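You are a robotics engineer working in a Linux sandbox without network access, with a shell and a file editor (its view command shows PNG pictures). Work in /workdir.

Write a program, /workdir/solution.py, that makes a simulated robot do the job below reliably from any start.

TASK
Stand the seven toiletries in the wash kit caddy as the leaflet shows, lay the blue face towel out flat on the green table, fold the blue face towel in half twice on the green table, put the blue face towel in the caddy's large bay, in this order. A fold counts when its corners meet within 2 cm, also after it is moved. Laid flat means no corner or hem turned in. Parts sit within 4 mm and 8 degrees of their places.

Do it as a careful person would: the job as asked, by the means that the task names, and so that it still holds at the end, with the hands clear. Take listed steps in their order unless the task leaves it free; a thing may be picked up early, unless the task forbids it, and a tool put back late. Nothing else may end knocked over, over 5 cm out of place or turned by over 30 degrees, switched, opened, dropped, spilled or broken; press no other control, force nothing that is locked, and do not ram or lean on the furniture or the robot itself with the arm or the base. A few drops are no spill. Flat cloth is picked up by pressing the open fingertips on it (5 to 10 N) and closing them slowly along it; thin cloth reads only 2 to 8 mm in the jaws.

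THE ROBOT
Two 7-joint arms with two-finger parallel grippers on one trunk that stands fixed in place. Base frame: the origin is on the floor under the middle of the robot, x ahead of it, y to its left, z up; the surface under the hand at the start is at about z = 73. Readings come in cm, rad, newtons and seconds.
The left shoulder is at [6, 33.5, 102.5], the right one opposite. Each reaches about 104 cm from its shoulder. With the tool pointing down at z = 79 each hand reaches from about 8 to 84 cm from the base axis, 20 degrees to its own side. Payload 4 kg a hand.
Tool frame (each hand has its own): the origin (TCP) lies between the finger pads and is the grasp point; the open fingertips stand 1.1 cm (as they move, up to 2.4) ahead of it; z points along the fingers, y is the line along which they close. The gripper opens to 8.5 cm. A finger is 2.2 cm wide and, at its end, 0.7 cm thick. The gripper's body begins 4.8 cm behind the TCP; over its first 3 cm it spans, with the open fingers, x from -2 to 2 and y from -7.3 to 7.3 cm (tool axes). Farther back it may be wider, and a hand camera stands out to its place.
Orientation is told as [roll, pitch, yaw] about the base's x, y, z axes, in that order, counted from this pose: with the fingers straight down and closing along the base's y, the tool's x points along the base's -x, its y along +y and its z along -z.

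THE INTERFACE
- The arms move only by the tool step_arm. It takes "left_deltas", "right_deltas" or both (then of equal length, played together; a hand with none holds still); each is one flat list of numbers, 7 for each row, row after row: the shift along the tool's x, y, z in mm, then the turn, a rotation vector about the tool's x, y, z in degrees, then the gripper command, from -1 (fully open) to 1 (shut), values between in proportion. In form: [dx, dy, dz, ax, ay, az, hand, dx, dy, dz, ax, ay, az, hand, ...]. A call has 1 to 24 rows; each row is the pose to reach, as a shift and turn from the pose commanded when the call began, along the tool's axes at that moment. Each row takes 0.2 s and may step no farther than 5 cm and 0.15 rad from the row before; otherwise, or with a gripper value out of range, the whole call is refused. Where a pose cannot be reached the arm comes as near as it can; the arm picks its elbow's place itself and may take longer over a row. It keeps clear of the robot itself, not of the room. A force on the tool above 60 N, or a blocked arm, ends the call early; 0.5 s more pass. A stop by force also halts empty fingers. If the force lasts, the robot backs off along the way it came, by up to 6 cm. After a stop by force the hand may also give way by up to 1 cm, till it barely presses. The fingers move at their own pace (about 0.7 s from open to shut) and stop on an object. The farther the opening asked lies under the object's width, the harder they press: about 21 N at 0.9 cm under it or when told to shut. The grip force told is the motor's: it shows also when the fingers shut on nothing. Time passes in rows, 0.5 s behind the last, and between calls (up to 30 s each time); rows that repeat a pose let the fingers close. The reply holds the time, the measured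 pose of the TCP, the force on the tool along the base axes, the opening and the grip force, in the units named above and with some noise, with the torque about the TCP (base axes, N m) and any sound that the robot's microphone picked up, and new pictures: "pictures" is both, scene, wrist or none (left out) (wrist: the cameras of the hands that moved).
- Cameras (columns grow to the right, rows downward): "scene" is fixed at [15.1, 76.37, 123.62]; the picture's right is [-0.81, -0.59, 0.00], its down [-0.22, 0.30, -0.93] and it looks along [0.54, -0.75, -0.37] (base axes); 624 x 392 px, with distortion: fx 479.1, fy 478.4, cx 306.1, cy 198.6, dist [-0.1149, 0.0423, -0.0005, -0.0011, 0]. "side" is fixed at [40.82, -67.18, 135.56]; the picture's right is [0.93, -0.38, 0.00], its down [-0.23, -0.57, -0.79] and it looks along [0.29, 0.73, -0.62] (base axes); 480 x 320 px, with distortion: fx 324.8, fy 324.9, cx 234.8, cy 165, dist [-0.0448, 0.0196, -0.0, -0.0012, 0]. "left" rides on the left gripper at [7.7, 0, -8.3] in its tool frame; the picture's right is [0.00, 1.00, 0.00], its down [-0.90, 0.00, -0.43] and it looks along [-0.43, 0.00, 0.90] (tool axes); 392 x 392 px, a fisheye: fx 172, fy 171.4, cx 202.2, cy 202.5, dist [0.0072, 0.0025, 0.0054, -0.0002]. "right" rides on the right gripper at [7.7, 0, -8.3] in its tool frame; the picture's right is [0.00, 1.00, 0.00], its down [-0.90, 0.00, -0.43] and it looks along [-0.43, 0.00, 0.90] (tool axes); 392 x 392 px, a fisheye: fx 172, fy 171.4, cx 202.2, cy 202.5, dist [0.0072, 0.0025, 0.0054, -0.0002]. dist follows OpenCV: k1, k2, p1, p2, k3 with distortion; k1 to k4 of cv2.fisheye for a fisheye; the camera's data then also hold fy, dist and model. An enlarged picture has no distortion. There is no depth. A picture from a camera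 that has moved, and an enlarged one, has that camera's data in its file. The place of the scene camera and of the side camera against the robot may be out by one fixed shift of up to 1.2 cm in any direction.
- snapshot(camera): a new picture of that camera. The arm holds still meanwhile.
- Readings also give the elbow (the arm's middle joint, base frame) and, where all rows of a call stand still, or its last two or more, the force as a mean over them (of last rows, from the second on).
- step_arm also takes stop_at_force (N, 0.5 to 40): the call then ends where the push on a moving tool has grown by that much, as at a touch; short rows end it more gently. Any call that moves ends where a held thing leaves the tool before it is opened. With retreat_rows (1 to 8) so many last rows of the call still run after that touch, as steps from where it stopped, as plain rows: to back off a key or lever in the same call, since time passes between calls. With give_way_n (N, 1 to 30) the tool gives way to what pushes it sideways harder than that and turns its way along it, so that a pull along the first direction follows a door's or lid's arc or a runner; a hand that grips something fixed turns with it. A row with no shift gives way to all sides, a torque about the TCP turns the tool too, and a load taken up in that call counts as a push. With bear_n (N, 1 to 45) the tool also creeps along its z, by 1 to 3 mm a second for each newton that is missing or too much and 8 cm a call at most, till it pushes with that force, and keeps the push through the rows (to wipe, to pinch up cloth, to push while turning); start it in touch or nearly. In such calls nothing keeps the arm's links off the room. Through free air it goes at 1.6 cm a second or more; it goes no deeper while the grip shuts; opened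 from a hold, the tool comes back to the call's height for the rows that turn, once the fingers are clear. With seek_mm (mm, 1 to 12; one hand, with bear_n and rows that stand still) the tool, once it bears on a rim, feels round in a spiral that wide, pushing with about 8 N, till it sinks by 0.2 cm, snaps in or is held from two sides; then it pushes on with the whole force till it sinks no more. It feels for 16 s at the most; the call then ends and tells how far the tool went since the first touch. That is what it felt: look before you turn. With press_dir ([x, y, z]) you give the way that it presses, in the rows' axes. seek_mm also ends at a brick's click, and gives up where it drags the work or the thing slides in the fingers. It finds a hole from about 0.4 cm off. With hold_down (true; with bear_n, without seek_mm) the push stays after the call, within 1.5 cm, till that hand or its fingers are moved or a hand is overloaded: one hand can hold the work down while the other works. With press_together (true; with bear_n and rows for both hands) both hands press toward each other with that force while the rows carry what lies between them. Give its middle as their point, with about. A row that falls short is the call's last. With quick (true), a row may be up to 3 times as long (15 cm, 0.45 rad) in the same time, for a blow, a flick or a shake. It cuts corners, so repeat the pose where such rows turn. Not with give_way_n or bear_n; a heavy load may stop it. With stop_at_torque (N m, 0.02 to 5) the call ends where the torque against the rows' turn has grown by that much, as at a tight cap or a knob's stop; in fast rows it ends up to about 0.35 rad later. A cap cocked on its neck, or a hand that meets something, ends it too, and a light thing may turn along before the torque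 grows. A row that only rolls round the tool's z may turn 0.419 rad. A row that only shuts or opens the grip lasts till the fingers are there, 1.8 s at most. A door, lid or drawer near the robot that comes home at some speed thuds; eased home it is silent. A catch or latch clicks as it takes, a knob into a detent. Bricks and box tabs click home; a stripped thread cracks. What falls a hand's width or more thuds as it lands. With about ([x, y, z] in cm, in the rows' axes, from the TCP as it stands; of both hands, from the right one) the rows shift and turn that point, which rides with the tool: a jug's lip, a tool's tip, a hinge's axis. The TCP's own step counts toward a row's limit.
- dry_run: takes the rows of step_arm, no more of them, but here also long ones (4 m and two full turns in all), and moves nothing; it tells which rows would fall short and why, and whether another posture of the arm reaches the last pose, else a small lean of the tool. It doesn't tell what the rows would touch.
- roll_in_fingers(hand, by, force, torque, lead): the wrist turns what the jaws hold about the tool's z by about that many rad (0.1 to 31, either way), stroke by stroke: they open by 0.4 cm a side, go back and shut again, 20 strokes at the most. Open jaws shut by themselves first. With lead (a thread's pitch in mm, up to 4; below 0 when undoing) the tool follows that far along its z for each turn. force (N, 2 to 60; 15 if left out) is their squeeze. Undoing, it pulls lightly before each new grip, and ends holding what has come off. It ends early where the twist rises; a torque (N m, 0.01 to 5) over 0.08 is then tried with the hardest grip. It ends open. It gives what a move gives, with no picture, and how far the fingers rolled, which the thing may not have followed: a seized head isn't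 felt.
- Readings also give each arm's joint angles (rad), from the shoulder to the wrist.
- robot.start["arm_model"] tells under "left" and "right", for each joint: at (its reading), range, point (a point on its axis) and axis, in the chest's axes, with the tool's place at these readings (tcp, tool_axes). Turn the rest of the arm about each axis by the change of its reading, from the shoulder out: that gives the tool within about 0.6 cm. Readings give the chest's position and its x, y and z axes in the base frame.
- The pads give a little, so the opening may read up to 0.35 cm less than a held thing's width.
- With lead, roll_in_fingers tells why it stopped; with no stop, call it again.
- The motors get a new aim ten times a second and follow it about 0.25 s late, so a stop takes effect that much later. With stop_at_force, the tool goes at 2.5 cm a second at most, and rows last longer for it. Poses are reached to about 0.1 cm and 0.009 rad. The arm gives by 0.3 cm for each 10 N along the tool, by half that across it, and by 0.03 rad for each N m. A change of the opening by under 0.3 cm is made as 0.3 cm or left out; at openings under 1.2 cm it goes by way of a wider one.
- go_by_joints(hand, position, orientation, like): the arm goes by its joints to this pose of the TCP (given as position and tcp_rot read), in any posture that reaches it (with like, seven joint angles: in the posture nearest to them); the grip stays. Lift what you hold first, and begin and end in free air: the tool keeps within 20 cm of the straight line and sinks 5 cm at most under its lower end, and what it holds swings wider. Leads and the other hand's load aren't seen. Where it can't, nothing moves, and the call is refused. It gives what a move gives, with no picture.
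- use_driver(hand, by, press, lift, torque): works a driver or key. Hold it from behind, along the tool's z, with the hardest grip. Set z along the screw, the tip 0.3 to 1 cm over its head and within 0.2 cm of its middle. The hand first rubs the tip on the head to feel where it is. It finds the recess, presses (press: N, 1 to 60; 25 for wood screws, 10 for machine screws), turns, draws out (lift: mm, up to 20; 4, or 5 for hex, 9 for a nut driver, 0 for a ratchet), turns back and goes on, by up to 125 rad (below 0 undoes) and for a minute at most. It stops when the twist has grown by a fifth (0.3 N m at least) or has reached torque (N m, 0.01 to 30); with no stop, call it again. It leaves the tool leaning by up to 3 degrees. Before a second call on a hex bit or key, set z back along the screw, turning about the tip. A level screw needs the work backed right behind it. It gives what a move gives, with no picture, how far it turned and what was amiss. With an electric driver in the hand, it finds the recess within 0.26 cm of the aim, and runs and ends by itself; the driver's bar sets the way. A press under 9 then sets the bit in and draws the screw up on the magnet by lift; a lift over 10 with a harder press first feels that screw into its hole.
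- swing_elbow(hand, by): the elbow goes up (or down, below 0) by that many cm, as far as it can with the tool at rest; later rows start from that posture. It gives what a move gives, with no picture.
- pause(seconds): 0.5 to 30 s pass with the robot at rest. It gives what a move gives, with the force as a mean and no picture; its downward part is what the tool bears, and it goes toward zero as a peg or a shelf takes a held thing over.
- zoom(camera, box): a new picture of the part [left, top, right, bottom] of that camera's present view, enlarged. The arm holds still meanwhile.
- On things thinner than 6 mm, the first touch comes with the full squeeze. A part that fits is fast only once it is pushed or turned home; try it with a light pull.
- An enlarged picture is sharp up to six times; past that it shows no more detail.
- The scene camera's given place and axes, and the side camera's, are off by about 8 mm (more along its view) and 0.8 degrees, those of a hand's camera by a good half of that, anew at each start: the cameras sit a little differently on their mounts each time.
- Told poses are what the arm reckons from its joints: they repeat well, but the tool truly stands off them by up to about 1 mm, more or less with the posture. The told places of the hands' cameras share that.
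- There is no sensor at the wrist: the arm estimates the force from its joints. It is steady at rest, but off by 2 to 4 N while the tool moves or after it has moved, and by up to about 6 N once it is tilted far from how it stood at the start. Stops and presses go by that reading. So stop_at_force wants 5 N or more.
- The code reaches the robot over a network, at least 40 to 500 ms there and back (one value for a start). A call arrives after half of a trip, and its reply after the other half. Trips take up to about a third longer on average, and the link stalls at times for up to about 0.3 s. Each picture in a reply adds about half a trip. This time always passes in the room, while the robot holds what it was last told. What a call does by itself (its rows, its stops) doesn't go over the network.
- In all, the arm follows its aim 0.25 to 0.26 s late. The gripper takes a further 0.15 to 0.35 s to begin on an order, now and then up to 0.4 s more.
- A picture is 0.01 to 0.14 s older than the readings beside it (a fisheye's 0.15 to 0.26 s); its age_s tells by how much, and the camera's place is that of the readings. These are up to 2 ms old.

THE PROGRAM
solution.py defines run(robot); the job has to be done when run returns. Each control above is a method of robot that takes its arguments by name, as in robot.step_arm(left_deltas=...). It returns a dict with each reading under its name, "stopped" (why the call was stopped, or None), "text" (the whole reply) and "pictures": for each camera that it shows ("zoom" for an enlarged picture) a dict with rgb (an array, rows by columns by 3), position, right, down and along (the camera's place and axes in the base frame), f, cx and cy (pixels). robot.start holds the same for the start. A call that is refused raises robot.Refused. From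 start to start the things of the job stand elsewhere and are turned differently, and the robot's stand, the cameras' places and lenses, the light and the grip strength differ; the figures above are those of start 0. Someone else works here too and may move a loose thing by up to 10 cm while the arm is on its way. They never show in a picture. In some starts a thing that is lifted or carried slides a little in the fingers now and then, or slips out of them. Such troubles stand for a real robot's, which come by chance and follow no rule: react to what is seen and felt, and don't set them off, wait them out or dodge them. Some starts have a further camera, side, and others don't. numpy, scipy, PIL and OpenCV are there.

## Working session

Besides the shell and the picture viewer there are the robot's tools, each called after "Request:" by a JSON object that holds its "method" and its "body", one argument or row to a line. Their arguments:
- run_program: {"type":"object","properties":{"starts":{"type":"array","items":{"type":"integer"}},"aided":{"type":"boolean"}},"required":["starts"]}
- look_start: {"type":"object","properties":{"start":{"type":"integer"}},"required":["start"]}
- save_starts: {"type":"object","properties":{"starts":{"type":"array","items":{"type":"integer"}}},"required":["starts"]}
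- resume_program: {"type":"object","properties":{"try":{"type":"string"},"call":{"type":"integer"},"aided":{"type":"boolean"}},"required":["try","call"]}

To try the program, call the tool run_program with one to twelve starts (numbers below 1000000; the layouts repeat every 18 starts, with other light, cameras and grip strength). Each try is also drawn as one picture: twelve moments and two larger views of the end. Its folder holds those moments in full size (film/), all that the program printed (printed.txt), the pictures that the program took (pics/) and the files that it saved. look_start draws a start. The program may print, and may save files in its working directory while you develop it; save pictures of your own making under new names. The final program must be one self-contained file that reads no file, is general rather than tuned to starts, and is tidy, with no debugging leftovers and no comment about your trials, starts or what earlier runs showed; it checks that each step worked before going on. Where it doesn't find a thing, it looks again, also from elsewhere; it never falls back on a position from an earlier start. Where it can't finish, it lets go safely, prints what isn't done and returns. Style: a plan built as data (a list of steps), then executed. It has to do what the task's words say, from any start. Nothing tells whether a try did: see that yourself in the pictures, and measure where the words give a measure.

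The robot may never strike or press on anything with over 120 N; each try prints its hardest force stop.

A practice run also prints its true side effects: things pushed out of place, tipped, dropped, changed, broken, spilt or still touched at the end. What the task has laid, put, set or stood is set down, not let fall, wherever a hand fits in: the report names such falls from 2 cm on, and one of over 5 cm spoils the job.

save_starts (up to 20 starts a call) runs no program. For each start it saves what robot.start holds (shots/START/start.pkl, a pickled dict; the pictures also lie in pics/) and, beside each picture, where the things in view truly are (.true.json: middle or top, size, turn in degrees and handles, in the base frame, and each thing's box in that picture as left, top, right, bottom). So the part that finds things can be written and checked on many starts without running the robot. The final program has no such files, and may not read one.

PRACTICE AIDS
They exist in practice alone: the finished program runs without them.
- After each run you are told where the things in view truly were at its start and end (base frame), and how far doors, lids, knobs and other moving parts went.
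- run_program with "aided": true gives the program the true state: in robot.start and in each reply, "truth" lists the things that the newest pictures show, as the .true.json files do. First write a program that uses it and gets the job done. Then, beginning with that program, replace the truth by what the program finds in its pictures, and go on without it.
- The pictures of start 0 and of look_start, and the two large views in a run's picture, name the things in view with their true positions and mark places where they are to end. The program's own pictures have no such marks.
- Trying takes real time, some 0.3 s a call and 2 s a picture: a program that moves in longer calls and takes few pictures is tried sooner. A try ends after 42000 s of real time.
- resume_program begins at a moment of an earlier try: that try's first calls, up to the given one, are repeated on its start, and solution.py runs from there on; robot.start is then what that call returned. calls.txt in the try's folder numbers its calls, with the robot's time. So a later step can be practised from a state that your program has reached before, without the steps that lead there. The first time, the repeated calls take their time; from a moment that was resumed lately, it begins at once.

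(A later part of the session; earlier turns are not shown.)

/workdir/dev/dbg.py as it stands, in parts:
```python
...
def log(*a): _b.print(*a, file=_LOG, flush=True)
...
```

Request:
{"method": "run_program", "body": {
  "starts": [258,259,260,261,262,263,264,265,266,267,268,269],
  "aided": true
}}

```text
start 258: the program ran to its end; ended at 727 s after 427 calls; force stops 0; side effects: none; picture: runs/017_start258/film.png
truly, at the start (base frame, cm): wash kit caddy middle [63.3, -32.0, 74.2], turned -90.0 degrees; shampoo bottle middle [44.3, -32.8, 77.4], turned -42.0 degrees; cologne bottle middle [39.4, -41.2, 77.4], turned 7.0 degrees; mouthwash bottle middle [71.7, -45.9, 76.9], turned 12.0 degrees; lotion bottle middle [45.2, -43.7, 77.0], turned -156.0 degrees; soap box middle [45.2, -11.3, 76.6], turned 144.0 degrees; toothpaste box middle [43.0, -17.0, 78.2], turned -163.0 degrees; talc box middle [43.0, -21.8, 76.8], turned 161.0 degrees; blue face towel middle [61.6, 0.7, 74.6], its own corners [[60.7, 2.2, 73.3], [52.3, -3.8, 75.3], [69.8, -10.9, 73.3], [69.3, 14.8, 73.5]], 45% lying open; green table top [69.7, 17.0, 73.0], turned -90.0 degrees; caddy's large bay top [68.1, -32.0, 73.4], turned -90.0 degrees; price block middle [41.2, 15.0, 75.0], turned -90.0 degrees; red plug middle [49.2, -57.2, 73.5], turned 0.0 degrees; orange plug middle [44.6, -57.2, 73.5], turned 0.0 degrees; green plug middle [40.2, -57.1, 73.6], turned 0.0 degrees; blue plug middle [53.7, -68.6, 73.6], turned 0.0 degrees
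truly, at the end (base frame, cm): wash kit caddy middle [63.3, -32.0, 74.2], turned -90.0 degrees; shampoo bottle middle [56.4, -25.4, 77.8], turned -41.0 degrees; cologne bottle middle [56.4, -29.9, 77.8], turned -21.0 degrees; mouthwash bottle middle [56.4, -34.4, 77.3], turned 31.0 degrees; lotion bottle middle [56.5, -38.8, 77.4], turned -148.0 degrees; soap box middle [51.1, -26.4, 77.0], turned -90.0 degrees; toothpaste box middle [51.2, -32.5, 78.6], turned 90.0 degrees; talc box middle [51.2, -38.0, 77.2], turned -90.0 degrees; blue face towel middle [61.6, 0.7, 74.6], its own corners [[60.7, 2.2, 73.3], [52.3, -3.8, 75.3], [69.8, -10.9, 73.3], [69.3, 14.8, 73.5]], 45% lying open; green table top [69.7, 17.0, 73.0], turned -90.0 degrees; caddy's large bay top [68.1, -32.0, 73.4], turned -90.0 degrees; wash kit leaflet middle [89.5, -28.8, 86.3], turned -92.0 degrees; red plug middle [49.2, -57.2, 73.5], turned 0.0 degrees; orange plug middle [44.6, -57.2, 73.5], turned 0.0 degrees; green plug middle [40.2, -57.1, 73.6], turned 0.0 degrees; red dish middle [42.9, 72.0, 73.7], turned -90.0 degrees
all steps are done

start 259: the program ran to its end; ended at 936 s after 559 calls; force stops 0; side effects: none; picture: runs/017_start259/film.png
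truly, at the start (base frame, cm): wash kit caddy middle [53.3, -22.0, 74.2], turned -90.0 degrees; shampoo bottle middle [49.2, -36.3, 77.4], turned -49.0 degrees; cologne bottle middle [32.7, -12.3, 77.4], turned 33.0 degrees; mouthwash bottle middle [27.9, -31.3, 76.9], turned 169.0 degrees; lotion bottle middle [35.6, -37.4, 77.0], turned -63.0 degrees; soap box middle [34.1, -29.9, 76.6], turned -82.0 degrees; toothpaste box middle [33.5, -18.9, 78.2], turned 113.0 degrees; talc box middle [33.1, 7.1, 76.8], turned 122.0 degrees; blue face towel middle [45.9, 9.2, 74.7], its own corners [[44.8, 10.5, 73.4], [36.7, 3.6, 75.1], [54.8, -1.8, 73.3], [52.9, 23.4, 73.5]], 44% lying open; green table top [59.7, 27.0, 73.0], turned -90.0 degrees; caddy's large bay top [58.1, -22.0, 73.4], turned -90.0 degrees; red plug middle [39.2, -47.2, 73.5], turned 0.0 degrees; orange plug middle [34.6, -47.2, 73.5], turned 0.0 degrees; price block middle [31.2, 25.0, 75.0], turned -90.0 degrees; green plug middle [30.2, -47.1, 73.6], turned 0.0 degrees; wash kit leaflet middle [80.5, -19.0, 86.3], turned -89.0 degrees
truly, at the end (base frame, cm): wash kit caddy middle [53.3, -22.0, 74.2], turned -90.0 degrees; shampoo bottle middle [46.4, -15.3, 77.8], turned -49.0 degrees; cologne bottle middle [46.4, -20.0, 77.8], turned 161.0 degrees; mouthwash bottle middle [46.5, -24.4, 77.3], turned 89.0 degrees; lotion bottle middle [46.5, -28.8, 77.4], turned -75.0 degrees; soap box middle [41.2, -16.4, 77.0], turned 90.0 degrees; toothpaste box middle [41.2, -22.7, 78.6], turned 90.0 degrees; talc box middle [41.1, -28.0, 77.2], turned 90.0 degrees; blue face towel middle [45.9, 9.2, 74.7], its own corners [[44.8, 10.5, 73.4], [36.7, 3.6, 75.1], [54.8, -1.8, 73.3], [52.9, 23.4, 73.5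]], 44% lying open; green table top [59.7, 27.0, 73.0], turned -90.0 degrees; caddy's large bay top [58.1, -22.0, 73.4], turned -90.0 degrees; yellow t-shirt middle [46.9, 48.0, 75.2], its own corners (two of the hem, then the upper outer ends) [[41.8, 45.7, 73.3], [47.3, 48.6, 73.2], [50.1, 41.8, 73.1], [42.5, 59.5, 73.1]], the middle of its top edge [51.4, 51.5, 73.2], 22% lying open; red plug middle [39.2, -47.2, 73.5], turned 0.0 degrees; wash kit leaflet middle [80.5, -19.0, 86.3], turned -89.0 degrees; orange plug middle [34.6, -47.2, 73.5], turned 0.0 degrees; green plug middle [30.2, -47.1, 73.6], turned 0.0 degrees
all steps are done

start 260: the program ran to its end; ended at 615 s after 457 calls; force stops 0; side effects: none; picture: runs/017_start260/film.png
truly, at the start (base frame, cm): wash kit caddy middle [59.0, -26.5, 74.2], turned -93.0 degrees; shampoo bottle middle [33.8, -31.2, 77.4], turned -143.0 degrees; cologne bottle middle [43.6, -41.6, 77.4], turned -38.0 degrees; mouthwash bottle middle [39.4, -19.7, 76.9], turned 1.0 degrees; lotion bottle middle [50.6, -42.6, 77.0], turned 1.0 degrees; soap box middle [38.1, -9.8, 76.6], turned 73.0 degrees; toothpaste box middle [33.8, -24.3, 78.2], turned -179.0 degrees; talc box middle [40.1, -35.9, 76.8], turned 21.0 degrees; blue face towel middle [50.4, 1.6, 74.7], its own corners [[49.8, 4.4, 73.4], [40.3, -5.2, 75.8], [52.6, -10.2, 73.3], [60.4, 12.4, 73.3]], 41% lying open; green table top [64.7, 22.0, 73.0], turned -90.0 degrees; caddy's large bay top [63.8, -26.7, 73.4], turned -93.0 degrees; price block middle [36.2, 20.0, 75.0], turned -90.0 degrees; red plug middle [44.2, -52.2, 73.5], turned 0.0 degrees; orange plug middle [39.6, -52.2, 73.5], turned 0.0 degrees; green plug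 middle [35.2, -52.1, 73.6], turned 0.0 degrees; blue plug middle [48.7, -63.6, 73.6], turned 0.0 degrees
truly, at the end (base frame, cm): wash kit caddy middle [59.0, -26.5, 74.2], turned -93.0 degrees; shampoo bottle middle [42.3, -34.5, 74.4], turned -163.0 degrees; cologne bottle middle [52.3, -24.0, 77.8], turned -77.0 degrees; mouthwash bottle middle [52.1, -28.6, 77.3], turned -1.0 degrees; lotion bottle middle [51.8, -32.8, 77.4], turned -1.0 degrees; soap box middle [47.2, -20.3, 77.0], turned 87.0 degrees; toothpaste box middle [46.8, -26.5, 78.6], turned -93.0 degrees; talc box middle [42.9, -28.4, 75.7], turned 51.0 degrees; blue face towel middle [50.4, 1.6, 74.7], its own corners [[49.8, 4.3, 73.4], [40.3, -5.2, 75.6], [52.6, -10.2, 73.3], [60.4, 12.4, 73.3]], 41% lying open; green table top [64.7, 22.0, 73.0], turned -90.0 degrees; caddy's large bay top [63.8, -26.7, 73.4], turned -93.0 degrees; red plug middle [44.2, -52.2, 73.5], turned 0.0 degrees; wash kit leaflet middle [86.2, -20.6, 86.3], turned -90.0 degrees; yellow t-shirt middle [51.9, 43.0, 75.2], its own corners (two of the hem, then the upper outer ends) [[46.9, 40.7, 73.3], [52.3, 43.6, 73.2], [55.1, 36.8, 73.1], [47.5, 54.5, 73.1]], the middle of its top edge [56.4, 46.5, 73.2], 22% lying open; orange plug middle [39.6, -52.2, 73.5], turned 0.0 degrees; green plug middle [35.2, -52.1, 73.6], turned 0.0 degrees
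not done: stand the shampoo bottle in the caddy
not done: stand the talc box in the caddy

start 261: the program ran to its end; ended at 721 s after 492 calls; force stops 0; side effects: wash lotion on the floor; picture: runs/017_start261/film.png
truly, at the start (base frame, cm): wash kit caddy middle [59.0, -15.4, 74.2], turned -87.0 degrees; shampoo bottle middle [37.7, -7.4, 77.4], turned 155.0 degrees; cologne bottle middle [42.7, -34.0, 77.4], turned 90.0 degrees; mouthwash bottle middle [72.5, -31.2, 76.9], turned -121.0 degrees; lotion bottle middle [30.2, -11.2, 77.0], turned -123.0 degrees; soap box middle [37.9, 8.8, 76.6], turned -172.0 degrees; toothpaste box middle [38.2, -15.5, 78.2], turned -158.0 degrees; talc box middle [36.6, -25.3, 76.8], turned 96.0 degrees; blue face towel middle [57.4, 18.4, 74.9], its own corners [[56.3, 20.0, 73.3], [48.0, 13.6, 74.6], [66.3, 7.0, 73.3], [65.1, 30.9, 73.4]], 40% lying open; green table top [64.7, 32.0, 73.0], turned -90.0 degrees; caddy's large bay top [63.8, -15.1, 73.4], turned -87.0 degrees; red plug middle [44.2, -42.2, 73.5], turned 0.0 degrees; price block middle [36.2, 30.0, 75.0], turned -90.0 degrees; orange plug middle [39.6, -42.2, 73.5], turned 0.0 degrees; green plug middle [35.2, -42.1, 73.6], turned 0.0 degrees; blue plug middle [48.7, -53.5, 73.6], turned 0.0 degrees
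truly, at the end (base frame, cm): wash kit caddy middle [59.0, -15.4, 74.2], turned -87.0 degrees; shampoo bottle middle [51.6, -9.2, 77.8], turned 167.0 degrees; cologne bottle middle [52.0, -13.7, 77.8], turned 87.0 degrees; mouthwash bottle middle [52.1, -18.2, 77.3], turned -121.0 degrees; lotion bottle middle [26.3, -16.4, 1.1], turned -17.0 degrees; soap box middle [46.6, -10.5, 77.0], turned -87.0 degrees; toothpaste box middle [46.8, -16.6, 78.6], turned -87.0 degrees; talc box middle [47.2, -22.1, 77.2], turned 93.0 degrees; blue face towel middle [57.4, 18.4, 74.9], its own corners [[56.3, 20.0, 73.3], [48.0, 13.6, 74.6], [66.3, 7.0, 73.3], [65.1, 30.9, 73.4]], 40% lying open; green table top [64.7, 32.0, 73.0], turned -90.0 degrees; caddy's large bay top [63.7, -15.1, 73.4], turned -87.0 degrees; yellow t-shirt middle [51.9, 53.0, 75.2], its own corners (two of the hem, then the upper outer ends) [[46.8, 50.7, 73.3], [52.3, 53.6, 73.2], [55.1, 46.8, 73.1], [47.5, 64.5, 73.1]], the middle of its top edge [56.4, 56.5, 73.2], 22% lying open; red plug middle [44.2, -42.2, 73.5], turned 0.0 degrees; wash kit leaflet middle [87.1, -6.6, 86.3], turned -89.0 degrees; orange plug middle [39.6, -42.2, 73.5], turned 0.0 degrees; price block middle [36.2, 30.0, 75.0], turned -90.0 degrees
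not done: stand the lotion bottle in the caddy

start 262: the program ran to its end; ended at 916 s after 572 calls; force stops 0; side effects: none; picture: runs/017_start262/film.png
truly, at the start (base frame, cm): wash kit caddy middle [53.5, -16.2, 74.2], turned -91.0 degrees; shampoo bottle middle [55.6, -30.0, 77.4], turned 26.0 degrees; cologne bottle middle [40.2, -31.0, 77.4], turned 104.0 degrees; mouthwash bottle middle [32.1, -28.6, 76.9], turned -29.0 degrees; lotion bottle middle [61.9, -32.8, 77.0], turned -137.0 degrees; soap box middle [33.7, -3.9, 76.6], turned -170.0 degrees; toothpaste box middle [34.2, -14.1, 78.2], turned 72.0 degrees; talc box middle [49.3, -31.2, 76.8], turned -128.0 degrees; blue face towel middle [46.7, 16.0, 74.8], its own corners [[46.6, 18.9, 73.3], [35.7, 9.8, 75.3], [48.3, 3.9, 73.3], [57.1, 25.3, 73.3]], 41% lying open; green table top [59.7, 32.0, 73.0], turned -90.0 degrees; caddy's large bay top [58.3, -16.3, 73.4], turned -91.0 degrees; red plug middle [39.2, -42.2, 73.5], turned 0.0 degrees; price block middle [31.2, 30.0, 75.0], turned -90.0 degrees; orange plug middle [34.6, -42.2, 73.5], turned 0.0 degrees; blue plug middle [43.7, -53.6, 73.6], turned 0.0 degrees; green plug middle [30.2, -42.1, 73.6], turned 0.0 degrees
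truly, at the end (base frame, cm): wash kit caddy middle [53.5, -16.2, 74.2], turned -90.0 degrees; shampoo bottle middle [46.7, -9.5, 77.8], turned -62.0 degrees; cologne bottle middle [46.6, -14.1, 77.8], turned 70.0 degrees; mouthwash bottle middle [46.6, -18.5, 77.3], turned -27.0 degrees; lotion bottle middle [46.6, -22.9, 77.4], turned -154.0 degrees; soap box middle [41.5, -10.5, 77.0], turned -90.0 degrees; toothpaste box middle [41.4, -16.8, 78.6], turned 89.0 degrees; talc box middle [62.2, -15.0, 74.5], turned -33.0 degrees; blue face towel middle [46.7, 16.0, 74.8], its own corners [[46.6, 18.9, 73.3], [35.7, 9.8, 75.3], [48.3, 3.9, 73.3], [57.1, 25.3, 73.3]], 41% lying open; green table top [59.7, 32.0, 73.0], turned -90.0 degrees; caddy's large bay top [58.3, -16.2, 73.4], turned -90.0 degrees; yellow t-shirt middle [46.9, 53.0, 75.2], its own corners (two of the hem, then the upper outer ends) [[41.9, 50.7, 73.3], [47.3, 53.6, 73.2], [50.1, 46.8, 73.1], [42.5, 64.5, 73.1]], the middle of its top edge [51.4, 56.5, 73.2], 22% lying open; wash kit leaflet middle [80.1, -13.9, 86.3], turned -88.0 degrees; red plug middle [39.2, -42.2, 73.5], turned 0.0 degrees; orange plug middle [34.6, -42.2, 73.5], turned 0.0 degrees; price block middle [31.2, 30.0, 75.0], turned -90.0 degrees
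not done: stand the talc box in the caddy

start 263: the program ran to its end; ended at 769 s after 510 calls; force stops 0; side effects: none; picture: runs/017_start263/film.png
truly, at the start (base frame, cm): wash kit caddy middle [61.2, -27.8, 74.2], turned -91.0 degrees; shampoo bottle middle [41.6, -20.9, 77.4], turned -126.0 degrees; cologne bottle middle [43.1, -37.7, 77.4], turned 136.0 degrees; mouthwash bottle middle [46.6, -43.7, 76.9], turned 43.0 degrees; lotion bottle middle [64.1, -43.2, 77.0], turned -110.0 degrees; soap box middle [47.3, -13.2, 76.6], turned 159.0 degrees; toothpaste box middle [40.8, 7.6, 78.2], turned -100.0 degrees; talc box middle [40.9, -5.8, 76.8], turned 71.0 degrees; blue face towel middle [63.6, 0.5, 74.8], its own corners [[62.7, 2.5, 73.3], [53.7, -3.5, 75.1], [70.8, -11.8, 73.3], [72.8, 12.2, 73.3]], 41% lying open; green table top [69.7, 22.0, 73.0], turned -90.0 degrees; caddy's large bay top [66.0, -27.9, 73.4], turned -91.0 degrees; price block middle [41.2, 20.0, 75.0], turned -90.0 degrees; red plug middle [49.2, -52.2, 73.5], turned 0.0 degrees; orange plug middle [44.6, -52.2, 73.5], turned 0.0 degrees; green plug middle [40.2, -52.1, 73.6], turned 0.0 degrees; yellow t-shirt middle [56.9, 43.0, 75.2], its own corners (two of the hem, then the upper outer ends) [[51.9, 40.6, 73.3], [57.3, 43.6, 73.2], [60.1, 36.8, 73.1], [52.5, 54.5, 73.1]], the middle of its top edge [61.4, 46.5, 73.2], 22% lying open
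truly, at the end (base frame, cm): wash kit caddy middle [61.2, -27.8, 74.2], turned -91.0 degrees; shampoo bottle middle [54.5, -21.1, 77.8], turned -17.0 degrees; cologne bottle middle [54.4, -25.5, 77.8], turned 136.0 degrees; mouthwash bottle middle [54.3, -30.0, 77.3], turned 52.0 degrees; lotion bottle middle [54.2, -34.4, 77.4], turned -109.0 degrees; soap box middle [49.2, -21.8, 77.0], turned -91.0 degrees; toothpaste box middle [49.2, -28.1, 78.6], turned -91.0 degrees; talc box middle [49.0, -33.5, 77.2], turned -92.0 degrees; blue face towel middle [63.6, 0.5, 74.8], its own corners [[62.7, 2.5, 73.3], [53.7, -3.5, 75.1], [70.8, -11.8, 73.3], [72.8, 12.2, 73.3]], 41% lying open; green table top [69.7, 22.0, 73.0], turned -90.0 degrees; caddy's large bay top [66.0, -27.9, 73.4], turned -91.0 degrees; red plug middle [49.2, -52.2, 73.5], turned 0.0 degrees; orange plug middle [44.6, -52.2, 73.5], turned 0.0 degrees; green plug middle [40.2, -52.1, 73.6], turned 0.0 degrees; yellow t-shirt middle [56.9, 43.0, 75.2], its own corners (two of the hem, then the upper outer ends) [[51.9, 40.6, 73.3], [57.3, 43.6, 73.2], [60.1, 36.8, 73.1], [52.5, 54.5, 73.1]], the middle of its top edge [61.4, 46.5, 73.2], 22% lying open; wash kit leaflet middle [91.7, -22.1, 86.3], turned -91.0 degrees
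all steps are done

start 264: the program ran to its end; ended at 1870 s after 1195 calls; force stops 0; side effects: none; picture: runs/017_start264/film.png
truly, at the start (base frame, cm): wash kit caddy middle [70.7, -20.6, 74.2], turned -95.0 degrees; shampoo bottle middle [50.1, -27.7, 77.4], turned 172.0 degrees; cologne bottle middle [44.5, -20.1, 77.4], turned 46.0 degrees; mouthwash bottle middle [49.6, -36.7, 76.9], turned -169.0 degrees; lotion bottle middle [73.1, -37.5, 77.0], turned -122.0 degrees; soap box middle [50.0, 2.0, 76.6], turned -40.0 degrees; toothpaste box middle [56.2, -35.9, 78.2], turned -63.0 degrees; talc box middle [50.7, -7.1, 76.8], turned 101.0 degrees; blue face towel middle [68.5, 6.0, 74.8], its own corners [[67.3, 8.1, 73.3], [59.0, 3.1, 74.2], [73.2, -7.2, 73.3], [79.7, 16.7, 73.5]], 43% lying open; green table top [74.7, 27.0, 73.0], turned -90.0 degrees; caddy's large bay top [75.5, -21.1, 73.4], turned -95.0 degrees; price block middle [46.2, 25.0, 75.0], turned -90.0 degrees; orange plug middle [49.6, -47.2, 73.5], turned 0.0 degrees; green plug middle [45.2, -47.1, 73.6], turned 0.0 degrees; red plug middle [54.2, -47.2, 73.5], turned 0.0 degrees; yellow t-shirt middle [61.9, 48.0, 75.2], its own corners (two of the hem, then the upper outer ends) [[56.9, 45.6, 73.3], [62.3, 48.6, 73.2], [65.1, 41.8, 73.1], [57.5, 59.5, 73.1]], the middle of its top edge [66.4, 51.5, 73.2], 22% lying open
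truly, at the end (base frame, cm): wash kit caddy middle [70.8, -20.6, 74.2], turned -95.0 degrees; shampoo bottle middle [71.5, -20.8, 74.8], turned -22.0 degrees; cologne bottle middle [64.1, -17.8, 77.8], turned 43.0 degrees; mouthwash bottle middle [63.8, -22.4, 77.3], turned -132.0 degrees; lotion bottle middle [63.3, -26.7, 77.4], turned -140.0 degrees; soap box middle [59.2, -14.1, 77.0], turned 85.0 degrees; toothpaste box middle [58.8, -20.3, 78.6], turned -95.0 degrees; talc box middle [58.1, -25.5, 77.2], turned 85.0 degrees; blue face towel middle [68.5, 6.0, 74.8], its own corners [[67.3, 8.1, 73.3], [59.0, 3.1, 74.2], [73.2, -7.2, 73.3], [79.7, 16.7, 73.5]], 43% lying open; green table top [74.7, 27.0, 73.0], turned -90.0 degrees; caddy's large bay top [75.5, -21.0, 73.4], turned -95.0 degrees; yellow t-shirt middle [61.9, 48.0, 75.2], its own corners (two of the hem, then the upper outer ends) [[56.9, 45.6, 73.3], [62.3, 48.6, 73.2], [65.1, 41.8, 73.1], [57.5, 59.5, 73.1]], the middle of its top edge [66.4, 51.5, 73.2], 22% lying open; wash kit leaflet middle [97.3, -16.7, 86.3], turned -91.0 degrees; red plug middle [54.2, -47.2, 73.5], turned 0.0 degrees; price block middle [46.2, 25.0, 75.0], turned -90.0 degrees; orange plug middle [49.6, -47.2, 73.5], turned 0.0 degrees
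not done: stand the shampoo bottle in the caddy

start 265: the program ran to its end; ended at 994 s after 572 calls; force stops 0; side effects: none; picture: runs/017_start265/film.png
truly, at the start (base frame, cm): wash kit caddy middle [58.3, -17.0, 74.2], turned -90.0 degrees; shampoo bottle middle [35.5, -17.2, 77.4], turned 69.0 degrees; cologne bottle middle [35.9, -27.2, 77.4], turned -114.0 degrees; mouthwash bottle middle [63.0, -34.3, 76.9], turned 104.0 degrees; lotion bottle middle [56.6, -31.7, 77.0], turned 16.0 degrees; soap box middle [48.7, -1.5, 76.6], turned 179.0 degrees; toothpaste box middle [39.1, 5.0, 78.2], turned 166.0 degrees; talc box middle [40.0, -10.5, 76.8], turned 120.0 degrees; blue face towel middle [56.7, 13.3, 74.9], its own corners [[55.7, 14.7, 73.3], [47.4, 8.4, 74.5], [65.0, 1.4, 73.3], [65.0, 25.3, 73.6]], 41% lying open; green table top [64.7, 32.0, 73.0], turned -90.0 degrees; caddy's large bay top [63.1, -17.0, 73.4], turned -90.0 degrees; price block middle [36.2, 30.0, 75.0], turned -90.0 degrees; yellow t-shirt middle [51.9, 53.0, 75.2], its own corners (two of the hem, then the upper outer ends) [[46.9, 50.7, 73.3], [52.3, 53.6, 73.2], [55.1, 46.8, 73.1], [47.5, 64.5, 73.1]], the middle of its top edge [56.4, 56.5, 73.2], 22% lying open; red plug middle [44.2, -42.2, 73.5], turned 0.0 degrees; orange plug middle [39.6, -42.2, 73.5], turned 0.0 degrees; green plug middle [35.2, -42.1, 73.6], turned 0.0 degrees
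truly, at the end (base frame, cm): wash kit caddy middle [58.3, -17.0, 74.2], turned -90.0 degrees; shampoo bottle middle [51.4, -10.4, 77.8], turned 70.0 degrees; cologne bottle middle [51.4, -14.9, 77.8], turned 143.0 degrees; mouthwash bottle middle [51.4, -19.4, 77.3], turned 84.0 degrees; lotion bottle middle [51.5, -23.8, 77.4], turned 38.0 degrees; soap box middle [46.2, -11.4, 77.0], turned -90.0 degrees; toothpaste box middle [46.1, -17.7, 78.6], turned -90.0 degrees; talc box middle [46.1, -23.0, 77.2], turned 90.0 degrees; blue face towel middle [56.7, 13.3, 74.9], its own corners [[55.7, 14.7, 73.3], [47.4, 8.4, 74.5], [65.0, 1.4, 73.3], [65.0, 25.3, 73.6]], 41% lying open; green table top [64.7, 32.0, 73.0], turned -90.0 degrees; caddy's large bay top [63.1, -17.0, 73.4], turned -90.0 degrees; yellow t-shirt middle [51.9, 53.0, 75.2], its own corners (two of the hem, then the upper outer ends) [[46.9, 50.7, 73.3], [52.3, 53.6, 73.2], [55.1, 46.8, 73.1], [47.5, 64.5, 73.1]], the middle of its top edge [56.4, 56.5, 73.2], 22% lying open; red plug middle [44.2, -42.2, 73.5], turned 0.0 degrees; wash kit leaflet middle [85.4, -12.8, 86.3], turned -86.0 degrees; orange plug middle [39.6, -42.2, 73.5], turned 0.0 degrees; price block middle [36.2, 30.0, 75.0], turned -90.0 degrees
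all steps are done

start 266: the program ran to its end; ended at 802 s after 526 calls; force stops 0; side effects: none; picture: runs/017_start266/film.png
truly, at the start (base frame, cm): wash kit caddy middle [62.3, -31.4, 74.2], turned -84.0 degrees; shampoo bottle middle [63.0, -46.4, 77.4], turned -129.0 degrees; cologne bottle middle [37.8, -42.1, 77.4], turned -38.0 degrees; mouthwash bottle middle [54.7, -46.5, 76.9], turned -90.0 degrees; lotion bottle middle [47.2, -48.5, 77.0], turned -78.0 degrees; soap box middle [43.2, -40.9, 76.6], turned -88.0 degrees; toothpaste box middle [42.2, -26.6, 78.2], turned -71.0 degrees; talc box middle [43.3, -14.2, 76.8], turned -74.0 degrees; blue face towel middle [61.1, 1.4, 74.8], its own corners [[60.8, 4.1, 73.3], [50.3, -5.6, 75.0], [62.6, -10.8, 73.3], [71.9, 11.3, 73.3]], 42% lying open; green table top [69.7, 17.0, 73.0], turned -90.0 degrees; caddy's large bay top [67.1, -30.9, 73.4], turned -84.0 degrees; price block middle [41.2, 15.0, 75.0], turned -90.0 degrees; orange plug middle [44.6, -57.2, 73.5], turned 0.0 degrees; green plug middle [40.2, -57.1, 73.6], turned 0.0 degrees; red plug middle [49.2, -57.2, 73.5], turned 0.0 degrees; blue plug middle [53.7, -68.6, 73.6], turned 0.0 degrees
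truly, at the end (base frame, cm): wash kit caddy middle [62.3, -31.4, 74.2], turned -84.0 degrees; shampoo bottle middle [54.9, -25.6, 77.8], turned 128.0 degrees; cologne bottle middle [40.4, -43.3, 77.4], turned 42.0 degrees; mouthwash bottle middle [55.8, -34.5, 77.3], turned -59.0 degrees; lotion bottle middle [56.2, -38.9, 77.4], turned -78.0 degrees; soap box middle [49.7, -27.2, 77.0], turned 96.0 degrees; toothpaste box middle [50.2, -33.3, 78.6], turned -84.0 degrees; talc box middle [42.7, -9.6, 74.9], turned -110.0 degrees; blue face towel middle [61.1, 1.4, 74.8], its own corners [[60.8, 4.1, 73.3], [50.3, -5.6, 75.0], [62.6, -10.8, 73.3], [71.9, 11.3, 73.3]], 42% lying open; green table top [69.7, 17.0, 73.0], turned -90.0 degrees; caddy's large bay top [67.1, -30.9, 73.4], turned -84.0 degrees; red dish middle [42.9, 72.0, 73.7], turned -90.0 degrees; red plug middle [49.2, -57.2, 73.5], turned 0.0 degrees; orange plug middle [44.6, -57.2, 73.5], turned 0.0 degrees; green plug middle [40.2, -57.1, 73.6], turned 0.0 degrees; yellow t-shirt middle [56.9, 38.0, 75.2], its own corners (two of the hem, then the upper outer ends) [[51.9, 35.6, 73.3], [57.3, 38.6, 73.2], [60.1, 31.8, 73.1], [52.5, 49.5, 73.1]], the middle of its top edge [61.4, 41.5, 73.2], 22% lying open
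not done: stand the cologne bottle in the caddy
not done: stand the talc box in the caddy

start 267: the program ran to its end; ended at 1143 s after 617 calls; force stops 0; side effects: none; picture: runs/017_start267/film.png
truly, at the start (base frame, cm): wash kit caddy middle [63.6, -19.8, 74.2], turned -90.0 degrees; shampoo bottle middle [44.2, -37.2, 77.4], turned 152.0 degrees; cologne bottle middle [53.1, -33.8, 77.4], turned -17.0 degrees; mouthwash bottle middle [58.9, -34.1, 76.9], turned -23.0 degrees; lotion bottle middle [69.9, -34.0, 77.0], turned -171.0 degrees; soap box middle [44.1, -8.4, 76.6], turned -68.0 degrees; toothpaste box middle [43.3, 5.6, 78.2], turned 28.0 degrees; talc box middle [43.9, -0.5, 76.8], turned 169.0 degrees; blue face towel middle [60.7, 12.1, 74.8], its own corners [[59.9, 13.9, 73.3], [51.7, 7.4, 75.4], [69.7, 1.1, 73.3], [66.8, 26.3, 73.6]], 44% lying open; green table top [69.7, 27.0, 73.0], turned -90.0 degrees; caddy's large bay top [68.4, -19.8, 73.4], turned -90.0 degrees; price block middle [41.2, 25.0, 75.0], turned -90.0 degrees; orange plug middle [44.6, -47.2, 73.5], turned 0.0 degrees; red plug middle [49.2, -47.2, 73.5], turned 0.0 degrees; green plug middle [40.2, -47.1, 73.6], turned 0.0 degrees; blue plug middle [53.7, -58.6, 73.6], turned 0.0 degrees
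truly, at the end (base frame, cm): wash kit caddy middle [63.6, -19.8, 74.2], turned -90.0 degrees; shampoo bottle middle [56.8, -13.3, 77.8], turned 170.0 degrees; cologne bottle middle [56.7, -17.8, 77.8], turned -74.0 degrees; mouthwash bottle middle [56.7, -22.2, 77.3], turned -30.0 degrees; lotion bottle middle [56.8, -26.7, 77.4], turned 175.0 degrees; soap box middle [51.5, -14.3, 77.0], turned -90.0 degrees; toothpaste box middle [51.6, -20.5, 78.6], turned -90.0 degrees; talc box middle [51.6, -25.9, 77.2], turned 90.0 degrees; blue face towel middle [60.7, 12.1, 74.8], its own corners [[59.9, 13.9, 73.3], [51.7, 7.4, 75.4], [69.7, 1.1, 73.3], [66.8, 26.3, 73.6]], 44% lying open; green table top [69.7, 27.0, 73.0], turned -90.0 degrees; caddy's large bay top [68.4, -19.8, 73.4], turned -90.0 degrees; wash kit leaflet middle [91.1, -13.1, 86.3], turned -90.0 degrees; red plug middle [49.2, -47.2, 73.5], turned 0.0 degrees; yellow t-shirt middle [56.9, 48.0, 75.2], its own corners (two of the hem, then the upper outer ends) [[51.9, 45.6, 73.3], [57.3, 48.6, 73.2], [60.1, 41.8, 73.1], [52.5, 59.5, 73.1]], the middle of its top edge [61.4, 51.5, 73.2], 22% lying open; orange plug middle [44.6, -47.2, 73.5], turned 0.0 degrees; green plug middle [40.2, -47.1, 73.6], turned 0.0 degrees
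not done: stand the lotion bottle in the caddy

start 268: the program ran to its end; ended at 840 s after 537 calls; force stops 0; side effects: none; picture: runs/017_start268/film.png
truly, at the start (base frame, cm): wash kit caddy middle [63.7, -26.0, 74.2], turned -89.0 degrees; shampoo bottle middle [42.2, -27.5, 77.4], turned 37.0 degrees; cologne bottle middle [48.6, -40.3, 77.4], turned 114.0 degrees; mouthwash bottle middle [59.6, -40.8, 76.9], turned -61.0 degrees; lotion bottle middle [70.3, -40.3, 77.0], turned 5.0 degrees; soap box middle [42.3, -16.4, 76.6], turned 85.0 degrees; toothpaste box middle [40.8, -33.6, 78.2], turned 6.0 degrees; talc box middle [46.6, 1.3, 76.8], turned 51.0 degrees; blue face towel middle [62.4, 3.3, 74.8], its own corners [[61.7, 6.0, 73.3], [52.0, -4.2, 75.0], [64.9, -8.7, 73.3], [72.3, 14.2, 73.3]], 42% lying open; green table top [69.7, 22.0, 73.0], turned -90.0 degrees; caddy's large bay top [68.5, -25.9, 73.4], turned -89.0 degrees; red plug middle [49.2, -52.2, 73.5], turned 0.0 degrees; orange plug middle [44.6, -52.2, 73.5], turned 0.0 degrees; green plug middle [40.2, -52.1, 73.6], turned 0.0 degrees; blue plug middle [53.7, -63.6, 73.6], turned 0.0 degrees; price block middle [41.2, 20.0, 75.0], turned -90.0 degrees
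truly, at the end (base frame, cm): wash kit caddy middle [63.7, -26.0, 74.2], turned -89.0 degrees; shampoo bottle middle [56.8, -19.5, 77.8], turned -167.0 degrees; cologne bottle middle [56.7, -24.0, 77.8], turned 118.0 degrees; mouthwash bottle middle [56.9, -28.5, 77.3], turned -57.0 degrees; lotion bottle middle [56.9, -32.9, 77.4], turned -62.0 degrees; soap box middle [51.5, -20.5, 77.0], turned 90.0 degrees; toothpaste box middle [51.5, -26.7, 78.6], turned 91.0 degrees; talc box middle [51.6, -32.2, 77.2], turned -89.0 degrees; blue face towel middle [62.4, 3.3, 74.8], its own corners [[61.7, 6.0, 73.3], [52.0, -4.2, 75.0], [64.9, -8.7, 73.3], [72.3, 14.2, 73.3]], 42% lying open; green table top [69.7, 22.0, 73.0], turned -90.0 degrees; caddy's large bay top [68.5, -25.9, 73.4], turned -89.0 degrees; red plug middle [49.2, -52.2, 73.5], turned 0.0 degrees; wash kit leaflet middle [91.5, -22.6, 86.3], turned -86.0 degrees; orange plug middle [44.6, -52.2, 73.5], turned 0.0 degrees; yellow t-shirt middle [56.9, 43.0, 75.2], its own corners (two of the hem, then the upper outer ends) [[51.9, 40.6, 73.3], [57.3, 43.6, 73.2], [60.1, 36.8, 73.1], [52.5, 54.5, 73.1]], the middle of its top edge [61.4, 46.5, 73.2], 22% lying open; green plug middle [40.2, -52.1, 73.6], turned 0.0 degrees
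all steps are done

start 269: the program ran to its end; ended at 856 s after 559 calls; force stops 0; side effects: none; picture: runs/017_start269/film.png
truly, at the start (base frame, cm): wash kit caddy middle [63.8, -21.5, 74.2], turned -90.0 degrees; shampoo bottle middle [56.5, -36.6, 77.4], turned 20.0 degrees; cologne bottle middle [67.0, -38.2, 77.4], turned -80.0 degrees; mouthwash bottle middle [49.2, -36.7, 76.9], turned 108.0 degrees; lotion bottle middle [40.0, -28.8, 77.0], turned 52.0 degrees; soap box middle [43.6, -19.6, 76.6], turned -162.0 degrees; toothpaste box middle [38.7, -12.3, 78.2], turned -129.0 degrees; talc box middle [42.3, -36.1, 76.8], turned 139.0 degrees; blue face towel middle [57.6, 12.8, 74.8], its own corners [[56.5, 14.1, 73.3], [48.4, 7.2, 75.2], [66.1, 1.6, 73.3], [64.0, 26.6, 73.4]], 42% lying open; green table top [69.7, 27.0, 73.0], turned -90.0 degrees; caddy's large bay top [68.6, -21.5, 73.4], turned -90.0 degrees; red plug middle [49.2, -47.2, 73.5], turned 0.0 degrees; orange plug middle [44.6, -47.2, 73.5], turned 0.0 degrees; price block middle [41.2, 25.0, 75.0], turned -90.0 degrees; green plug middle [40.2, -47.1, 73.6], turned 0.0 degrees; blue plug middle [53.7, -58.5, 73.6], turned 0.0 degrees
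truly, at the end (base frame, cm): wash kit caddy middle [63.9, -21.5, 74.2], turned -90.0 degrees; shampoo bottle middle [56.9, -14.9, 77.8], turned -30.0 degrees; cologne bottle middle [56.9, -19.4, 77.8], turned -32.0 degrees; mouthwash bottle middle [57.0, -24.0, 77.3], turned 58.0 degrees; lotion bottle middle [57.0, -28.4, 77.4], turned -63.0 degrees; soap box middle [51.7, -16.0, 77.0], turned -90.0 degrees; toothpaste box middle [51.8, -22.2, 78.6], turned -90.0 degrees; talc box middle [51.8, -27.6, 77.2], turned -90.0 degrees; blue face towel middle [57.6, 12.8, 74.8], its own corners [[56.5, 14.1, 73.3], [48.4, 7.2, 75.2], [66.1, 1.6, 73.3], [64.0, 26.6, 73.4]], 42% lying open; green table top [69.7, 27.0, 73.0], turned -90.0 degrees; caddy's large bay top [68.7, -21.5, 73.4], turned -90.0 degrees; red plug middle [49.2, -47.2, 73.5], turned 0.0 degrees; wash kit leaflet middle [91.5, -18.1, 86.3], turned -94.0 degrees; orange plug middle [44.6, -47.2, 73.5], turned 0.0 degrees; yellow t-shirt middle [56.9, 48.0, 75.2], its own corners (two of the hem, then the upper outer ends) [[51.8, 45.7, 73.3], [57.3, 48.6, 73.2], [60.1, 41.8, 73.1], [52.5, 59.5, 73.1]], the middle of its top edge [61.4, 51.5, 73.2], 22% lying open; green plug middle [40.2, -47.1, 73.6], turned 0.0 degrees
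all steps are done
```

```bash
cd /workdir; cat > dev/rs.sh <<'EOF'
#!/bin/bash
# rs.sh run_start thing : recovery story of one thing
awk -v t="$2" '/^#/{n=$1} /^INJECT/{on=($2==t)} /^stowed/&&on&&$2==t&&/True/{print n,$0; on=0} on&&/^(INJECT|LYING|PRINT|push|across|low |lay |fit_fallen|fit_lying|way round|stowed|grip )/{print n,$0}' runs/$1/log.txt | sed -E 's/np.float64//g; s/array//g; s/ +/ /g; s/\[ /[/g; s/stand the .* in the caddy: //' | cut -c1-${4:-135} | head -${3:-22}
EOF
chmod +x dev/rs.sh; for a in "260 shampoo" "261 lotion" "264 shampoo" "266 cologne" "267 lotion"; do set -- $a; echo "== $a"; dev/rs.sh 017_start$1 $2; done
```

```text
== 260 shampoo
#65 INJECT shampoo bottle front
#71 PRINT the shampoo bottle slipped out of the fingers
#87 fit_fallen shampoo bottle [42.14 -33.46 74.52] [0.27 -0.96 0.07] 0.472
#87 LYING shampoo bottle err [-0.01 0.03 0. ] at [42.4 -34.4 74.4] yaw -75 {'yaw': -165.0, 'tilt': 91}
#87 low 0.0 [43.03 -36.69 76.1 0.93 0.26 -1.3 ] [42.5 -34.76 80.2 0.59 0.16 -4.44]
#87 across 0.0 [42.39 -34.37 75.66 0. 0. -4.44]
#87 PRINT there is no room to take the shampoo bottle
#101 fit_fallen shampoo bottle [42.14 -33.49 74.48] [0.28 -0.96 0.06] 0.565
#101 LYING shampoo bottle err [0.01 -0. 0. ] at [42.4 -34.4 74.4] yaw -74 {'yaw': -165.0, 'tilt': 91}
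#101 low 0.0 [43.07 -36.71 76.1 0.92 0.27 -1.29] [42.52 -34.78 80.2 0.59 0.17 -4.43]
#101 across 0.0 [42.41 -34.4 75.66 0. 0. -4.43]
#101 PRINT there is no room to take the shampoo bottle
#114 fit_fallen shampoo bottle [42.14 -33.47 74.53] [0.28 -0.96 0.07] 0.564
#114 LYING shampoo bottle err [0.01 0.02 0. ] at [42.4 -34.4 74.4] yaw -74 {'yaw': -165.0, 'tilt': 91}
#114 low 0.0 [43.08 -36.69 76.1 0.92 0.27 -1.29] [42.52 -34.77 80.2 0.59 0.17 -4.43]
#114 across 0.0 [42.41 -34.38 75.66 0. 0. -4.43]
#114 PRINT there is no room to take the shampoo bottle
#128 fit_fallen shampoo bottle [42.15 -33.51 74.51] [0.27 -0.96 0.06] 0.587
#128 LYING shampoo bottle err [0.01 -0.02 0. ] at [42.4 -34.4 74.4] yaw -74 {'yaw': -165.0, 'tilt': 91}
#128 low 0.0 [43.07 -36.73 76.1 0.92 0.26 -1.29] [42.52 -34.8 80.2 0.59 0.17 -4.43]
#128 across 0.0 [42.41 -34.42 75.66 0. 0. -4.43]
#128 PRINT there is no room to take the shampoo bottle
== 261 lotion
#187 INJECT lotion bottle front
#193 PRINT the lotion bottle slipped out of the fingers
#240 PRINT the lotion bottle was not found
#267 PRINT the lotion bottle was not found
#294 PRINT the lotion bottle was not found
#321 PRINT the lotion bottle was not found
#348 PRINT the lotion bottle was not found
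#375 PRINT the lotion bottle was not found
#378 grip soap box ((1.3544710631993426), ([37.74, 8.67, 77.5 , 0. , 0. , -1.44]), (5.0), (0.053252774276781996))
#404 stowed soap box True
#407 grip talc box ((1.472735089890376), ([36.59, -25.28, 77.9 , 0. , 0. , 0.11]), (3.8), (0.056199362002991214))
== 264 shampoo
#64 INJECT shampoo bottle front
#70 PRINT the shampoo bottle slipped out of the fingers
#100 fit_fallen shampoo bottle [48.51 -14.64 74.39] [0.39 -0.92 0.02] 0.292
#100 LYING shampoo bottle err [-0.02 0.09 0. ] at [48.9 -15.6 74.4] yaw -67 {'yaw': 23.0, 'tilt': 91}
#100 low 0.0 [49.8 -17.73 76.1 0.89 0.37 -1.18] [49.03 -15.88 80.2 0.56 0.24 -4.32]
#100 across 1.2276697018816387 [48.2 -13.89 75.66 0. 0. -1.18]
#104 lay ((0.20825784839037473), ([72.19, -19.03, 76.01, 0. , -0. , -1.94]))
#122 fit_fallen shampoo bottle [72.02 -19.78 74.68] [-0.39 -0.92 0.11] 0.476
#122 LYING shampoo bottle err [0.05 0.05 0. ] at [71.6 -20.7 74.8] yaw -113 {'yaw': -21.0, 'tilt': 91}
#122 low 0.28343468227239577 [70.72 -22.86 76.1 0.88 -0.37 -1.97] [71.49 -21.02 80.2 0.56 -0.24 -5.11]
#122 across 1.5232106309109676 [71.65 -20.65 76.06 0. 0. -1.97]
#126 lay ((0.2814333267505999), ([71.6 , -20.69, 76.13, -0.01, -0. , -1.94]))
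#144 fit_fallen shampoo bottle [71.94 -19.88 74.69] [-0.36 -0.93 0.06] 0.436
#144 LYING shampoo bottle err [0.1 0.04 0. ] at [71.5 -20.8 74.8] yaw -111 {'yaw': -20.0, 'tilt': 91}
#144 low 0.28274689642148787 [70.75 -23.01 76.1 0.9 -0.34 -1.93] [71.46 -21.14 80.2 0.57 -0.22 -5.08]
#144 across 1.4931763152781206 [71.6 -20.76 76.06 0. 0. -1.93]
#148 lay ((0.28419188976560716), ([71.5 , -20.67, 76.1 , -0. , -0. , -1.94]))
#166 fit_fallen shampoo bottle [71.97 -19.71 74.68] [-0.37 -0.92 0.12] 0.459
#166 LYING shampoo bottle err [0.12 0.12 0. ] at [71.5 -20.7 74.8] yaw -112 {'yaw': -20.0, 'tilt': 91}
#166 low 0.28344410284886384 [70.72 -22.81 76.1 0.89 -0.36 -1.95] [71.47 -20.95 80.2 0.57 -0.23 -5.09]
#166 across 1.4896180781502208 [71.62 -20.58 76.06 0. 0. -1.95]
#170 lay ((0.2830465426335274), ([71.59, -20.64, 76.04, -0. , -0. , -1.94]))
== 266 cologne
#139 INJECT cologne bottle front
#145 PRINT the cologne bottle slipped out of the fingers
#161 fit_fallen cologne bottle [40.29 -43.3 76.48] [-0.01 0.03 1. ] 0.813
#164 grip cologne bottle ((1.3336845384555627), ([40.36, -43.31, 79.8 , 0. , 0. , -4.74]), (2.8), (-4.610465414826289))
#170 grip cologne bottle ((1.3353413290251046), ([40.29, -43.33, 79.8 , 0. , 0. , -4.74]), (2.8), (-4.610465414826289))
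#174 PRINT the fingers did not get round the cologne bottle
#190 fit_fallen cologne bottle [40.3 -43.31 76.46] [-0. 0.03 1. ] 0.81
#193 grip cologne bottle ((1.3334893800095073), ([40.36, -43.31, 79.8 , 0. , 0. , -4.74]), (2.8), (-4.610465414826289))
#199 grip cologne bottle ((1.3355725438382886), ([40.28, -43.33, 79.8 , 0. , 0. , -4.74]), (2.8), (-4.610465414826289))
#203 PRINT the fingers did not get round the cologne bottle
#219 fit_fallen cologne bottle [40.34 -43.29 76.49] [-0.01 0.04 1. ] 0.79
#222 grip cologne bottle ((1.3369387791292167), ([40.36, -43.34, 79.8 , 0. , 0. , -4.74]), (2.8), (-4.610465414826289))
#228 grip cologne bottle ((1.3341056858024165), ([40.3 , -43.31, 79.8 , 0. , 0. , -4.74]), (2.8), (-4.610465414826289))
#232 PRINT the fingers did not get round the cologne bottle
#248 fit_fallen cologne bottle [40.35 -43.28 76.48] [-0.01 0.03 1. ] 0.821
#251 grip cologne bottle ((1.3348079051492912), ([40.34, -43.32, 79.8 , 0. , 0. , -4.74]), (2.8), (-4.610465414826289))
#257 grip cologne bottle ((1.334552297328392), ([40.29, -43.32, 79.8 , 0. , 0. , -4.74]), (2.8), (-4.610465414826289))
#261 PRINT the fingers did not get round the cologne bottle
#277 fit_fallen cologne bottle [40.32 -43.32 76.48] [-0.01 0.03 1. ] 0.84
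#280 grip cologne bottle ((1.3358995835883796), ([40.35, -43.33, 79.8 , 0. , 0. , -4.74]), (2.8), (-4.610465414826289))
#286 grip cologne bottle ((1.3345967484976597), ([40.28, -43.32, 79.8 , 0. , 0. , -4.74]), (2.8), (-4.610465414826289))
#290 PRINT the fingers did not get round the cologne bottle
== 267 lotion
#198 INJECT lotion bottle deck
#203 PRINT the lotion bottle slipped out of the fingers
#219 fit_fallen lotion bottle [56.68 -26.5 76.22] [-0.09 -0.26 0.96] 0.793
#222 grip lotion bottle ((1.4769017436263612), ([56.7 , -26.78, 80.7 , 0. , 0. , -4.74]), (2.4), (-4.705932098138866))
#229 grip lotion bottle ((1.4769017436263612), ([56.81, -26.76, 80.7 , 0. , 0. , -4.74]), (2.4), (-4.705932098138866))
#232 PRINT the lotion bottle has moved
#248 fit_fallen lotion bottle [56.57 -26.44 76.21] [-0.15 -0.24 0.96] 0.785
#251 grip lotion bottle ((1.4769017436263612), ([56.69, -26.77, 80.7 , 0. , 0. , -4.74]), (2.4), (-4.705932098138866))
#258 grip lotion bottle ((1.4769017436263612), ([56.8 , -26.76, 80.7 , 0. , 0. , -4.74]), (2.4), (-4.705932098138866))
#261 PRINT the lotion bottle has moved
#277 fit_fallen lotion bottle [56.64 -26.54 76.24] [-0.12 -0.27 0.96] 0.777
#280 grip lotion bottle ((1.4769017436263612), ([56.68, -26.77, 80.7 , 0. , 0. , -4.74]), (2.4), (-4.705932098138866))
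#287 grip lotion bottle ((1.4769017436263612), ([56.77, -26.76, 80.7 , 0. , 0. , -4.74]), (2.4), (-4.705932098138866))
#290 PRINT the lotion bottle has moved
#306 fit_fallen lotion bottle [56.57 -26.41 76.12] [-0.15 -0.25 0.96] 0.801
#309 grip lotion bottle ((1.4769017436263612), ([56.79, -26.74, 80.7 , 0. , 0. , -4.74]), (2.4), (-4.705932098138866))
#316 grip lotion bottle ((1.4769017436263612), ([56.83, -26.77, 80.7 , 0. , 0. , -4.74]), (2.4), (-4.705932098138866))
#319 PRINT the lotion bottle has moved
#335 fit_fallen lotion bottle [56.68 -26.51 76.2 ] [-0.11 -0.26 0.96] 0.784
#338 grip lotion bottle ((1.4769017436263612), ([56.69, -26.77, 80.7 , 0. , 0. , -4.74]), (2.4), (-4.705932098138866))
#345 grip lotion bottle ((1.4728622838804462), ([56.76, -26.56, 80.7 , 0. , 0. , -4.74]), (2.4), (-4.705932098138866))
#348 PRINT the lotion bottle has moved
```

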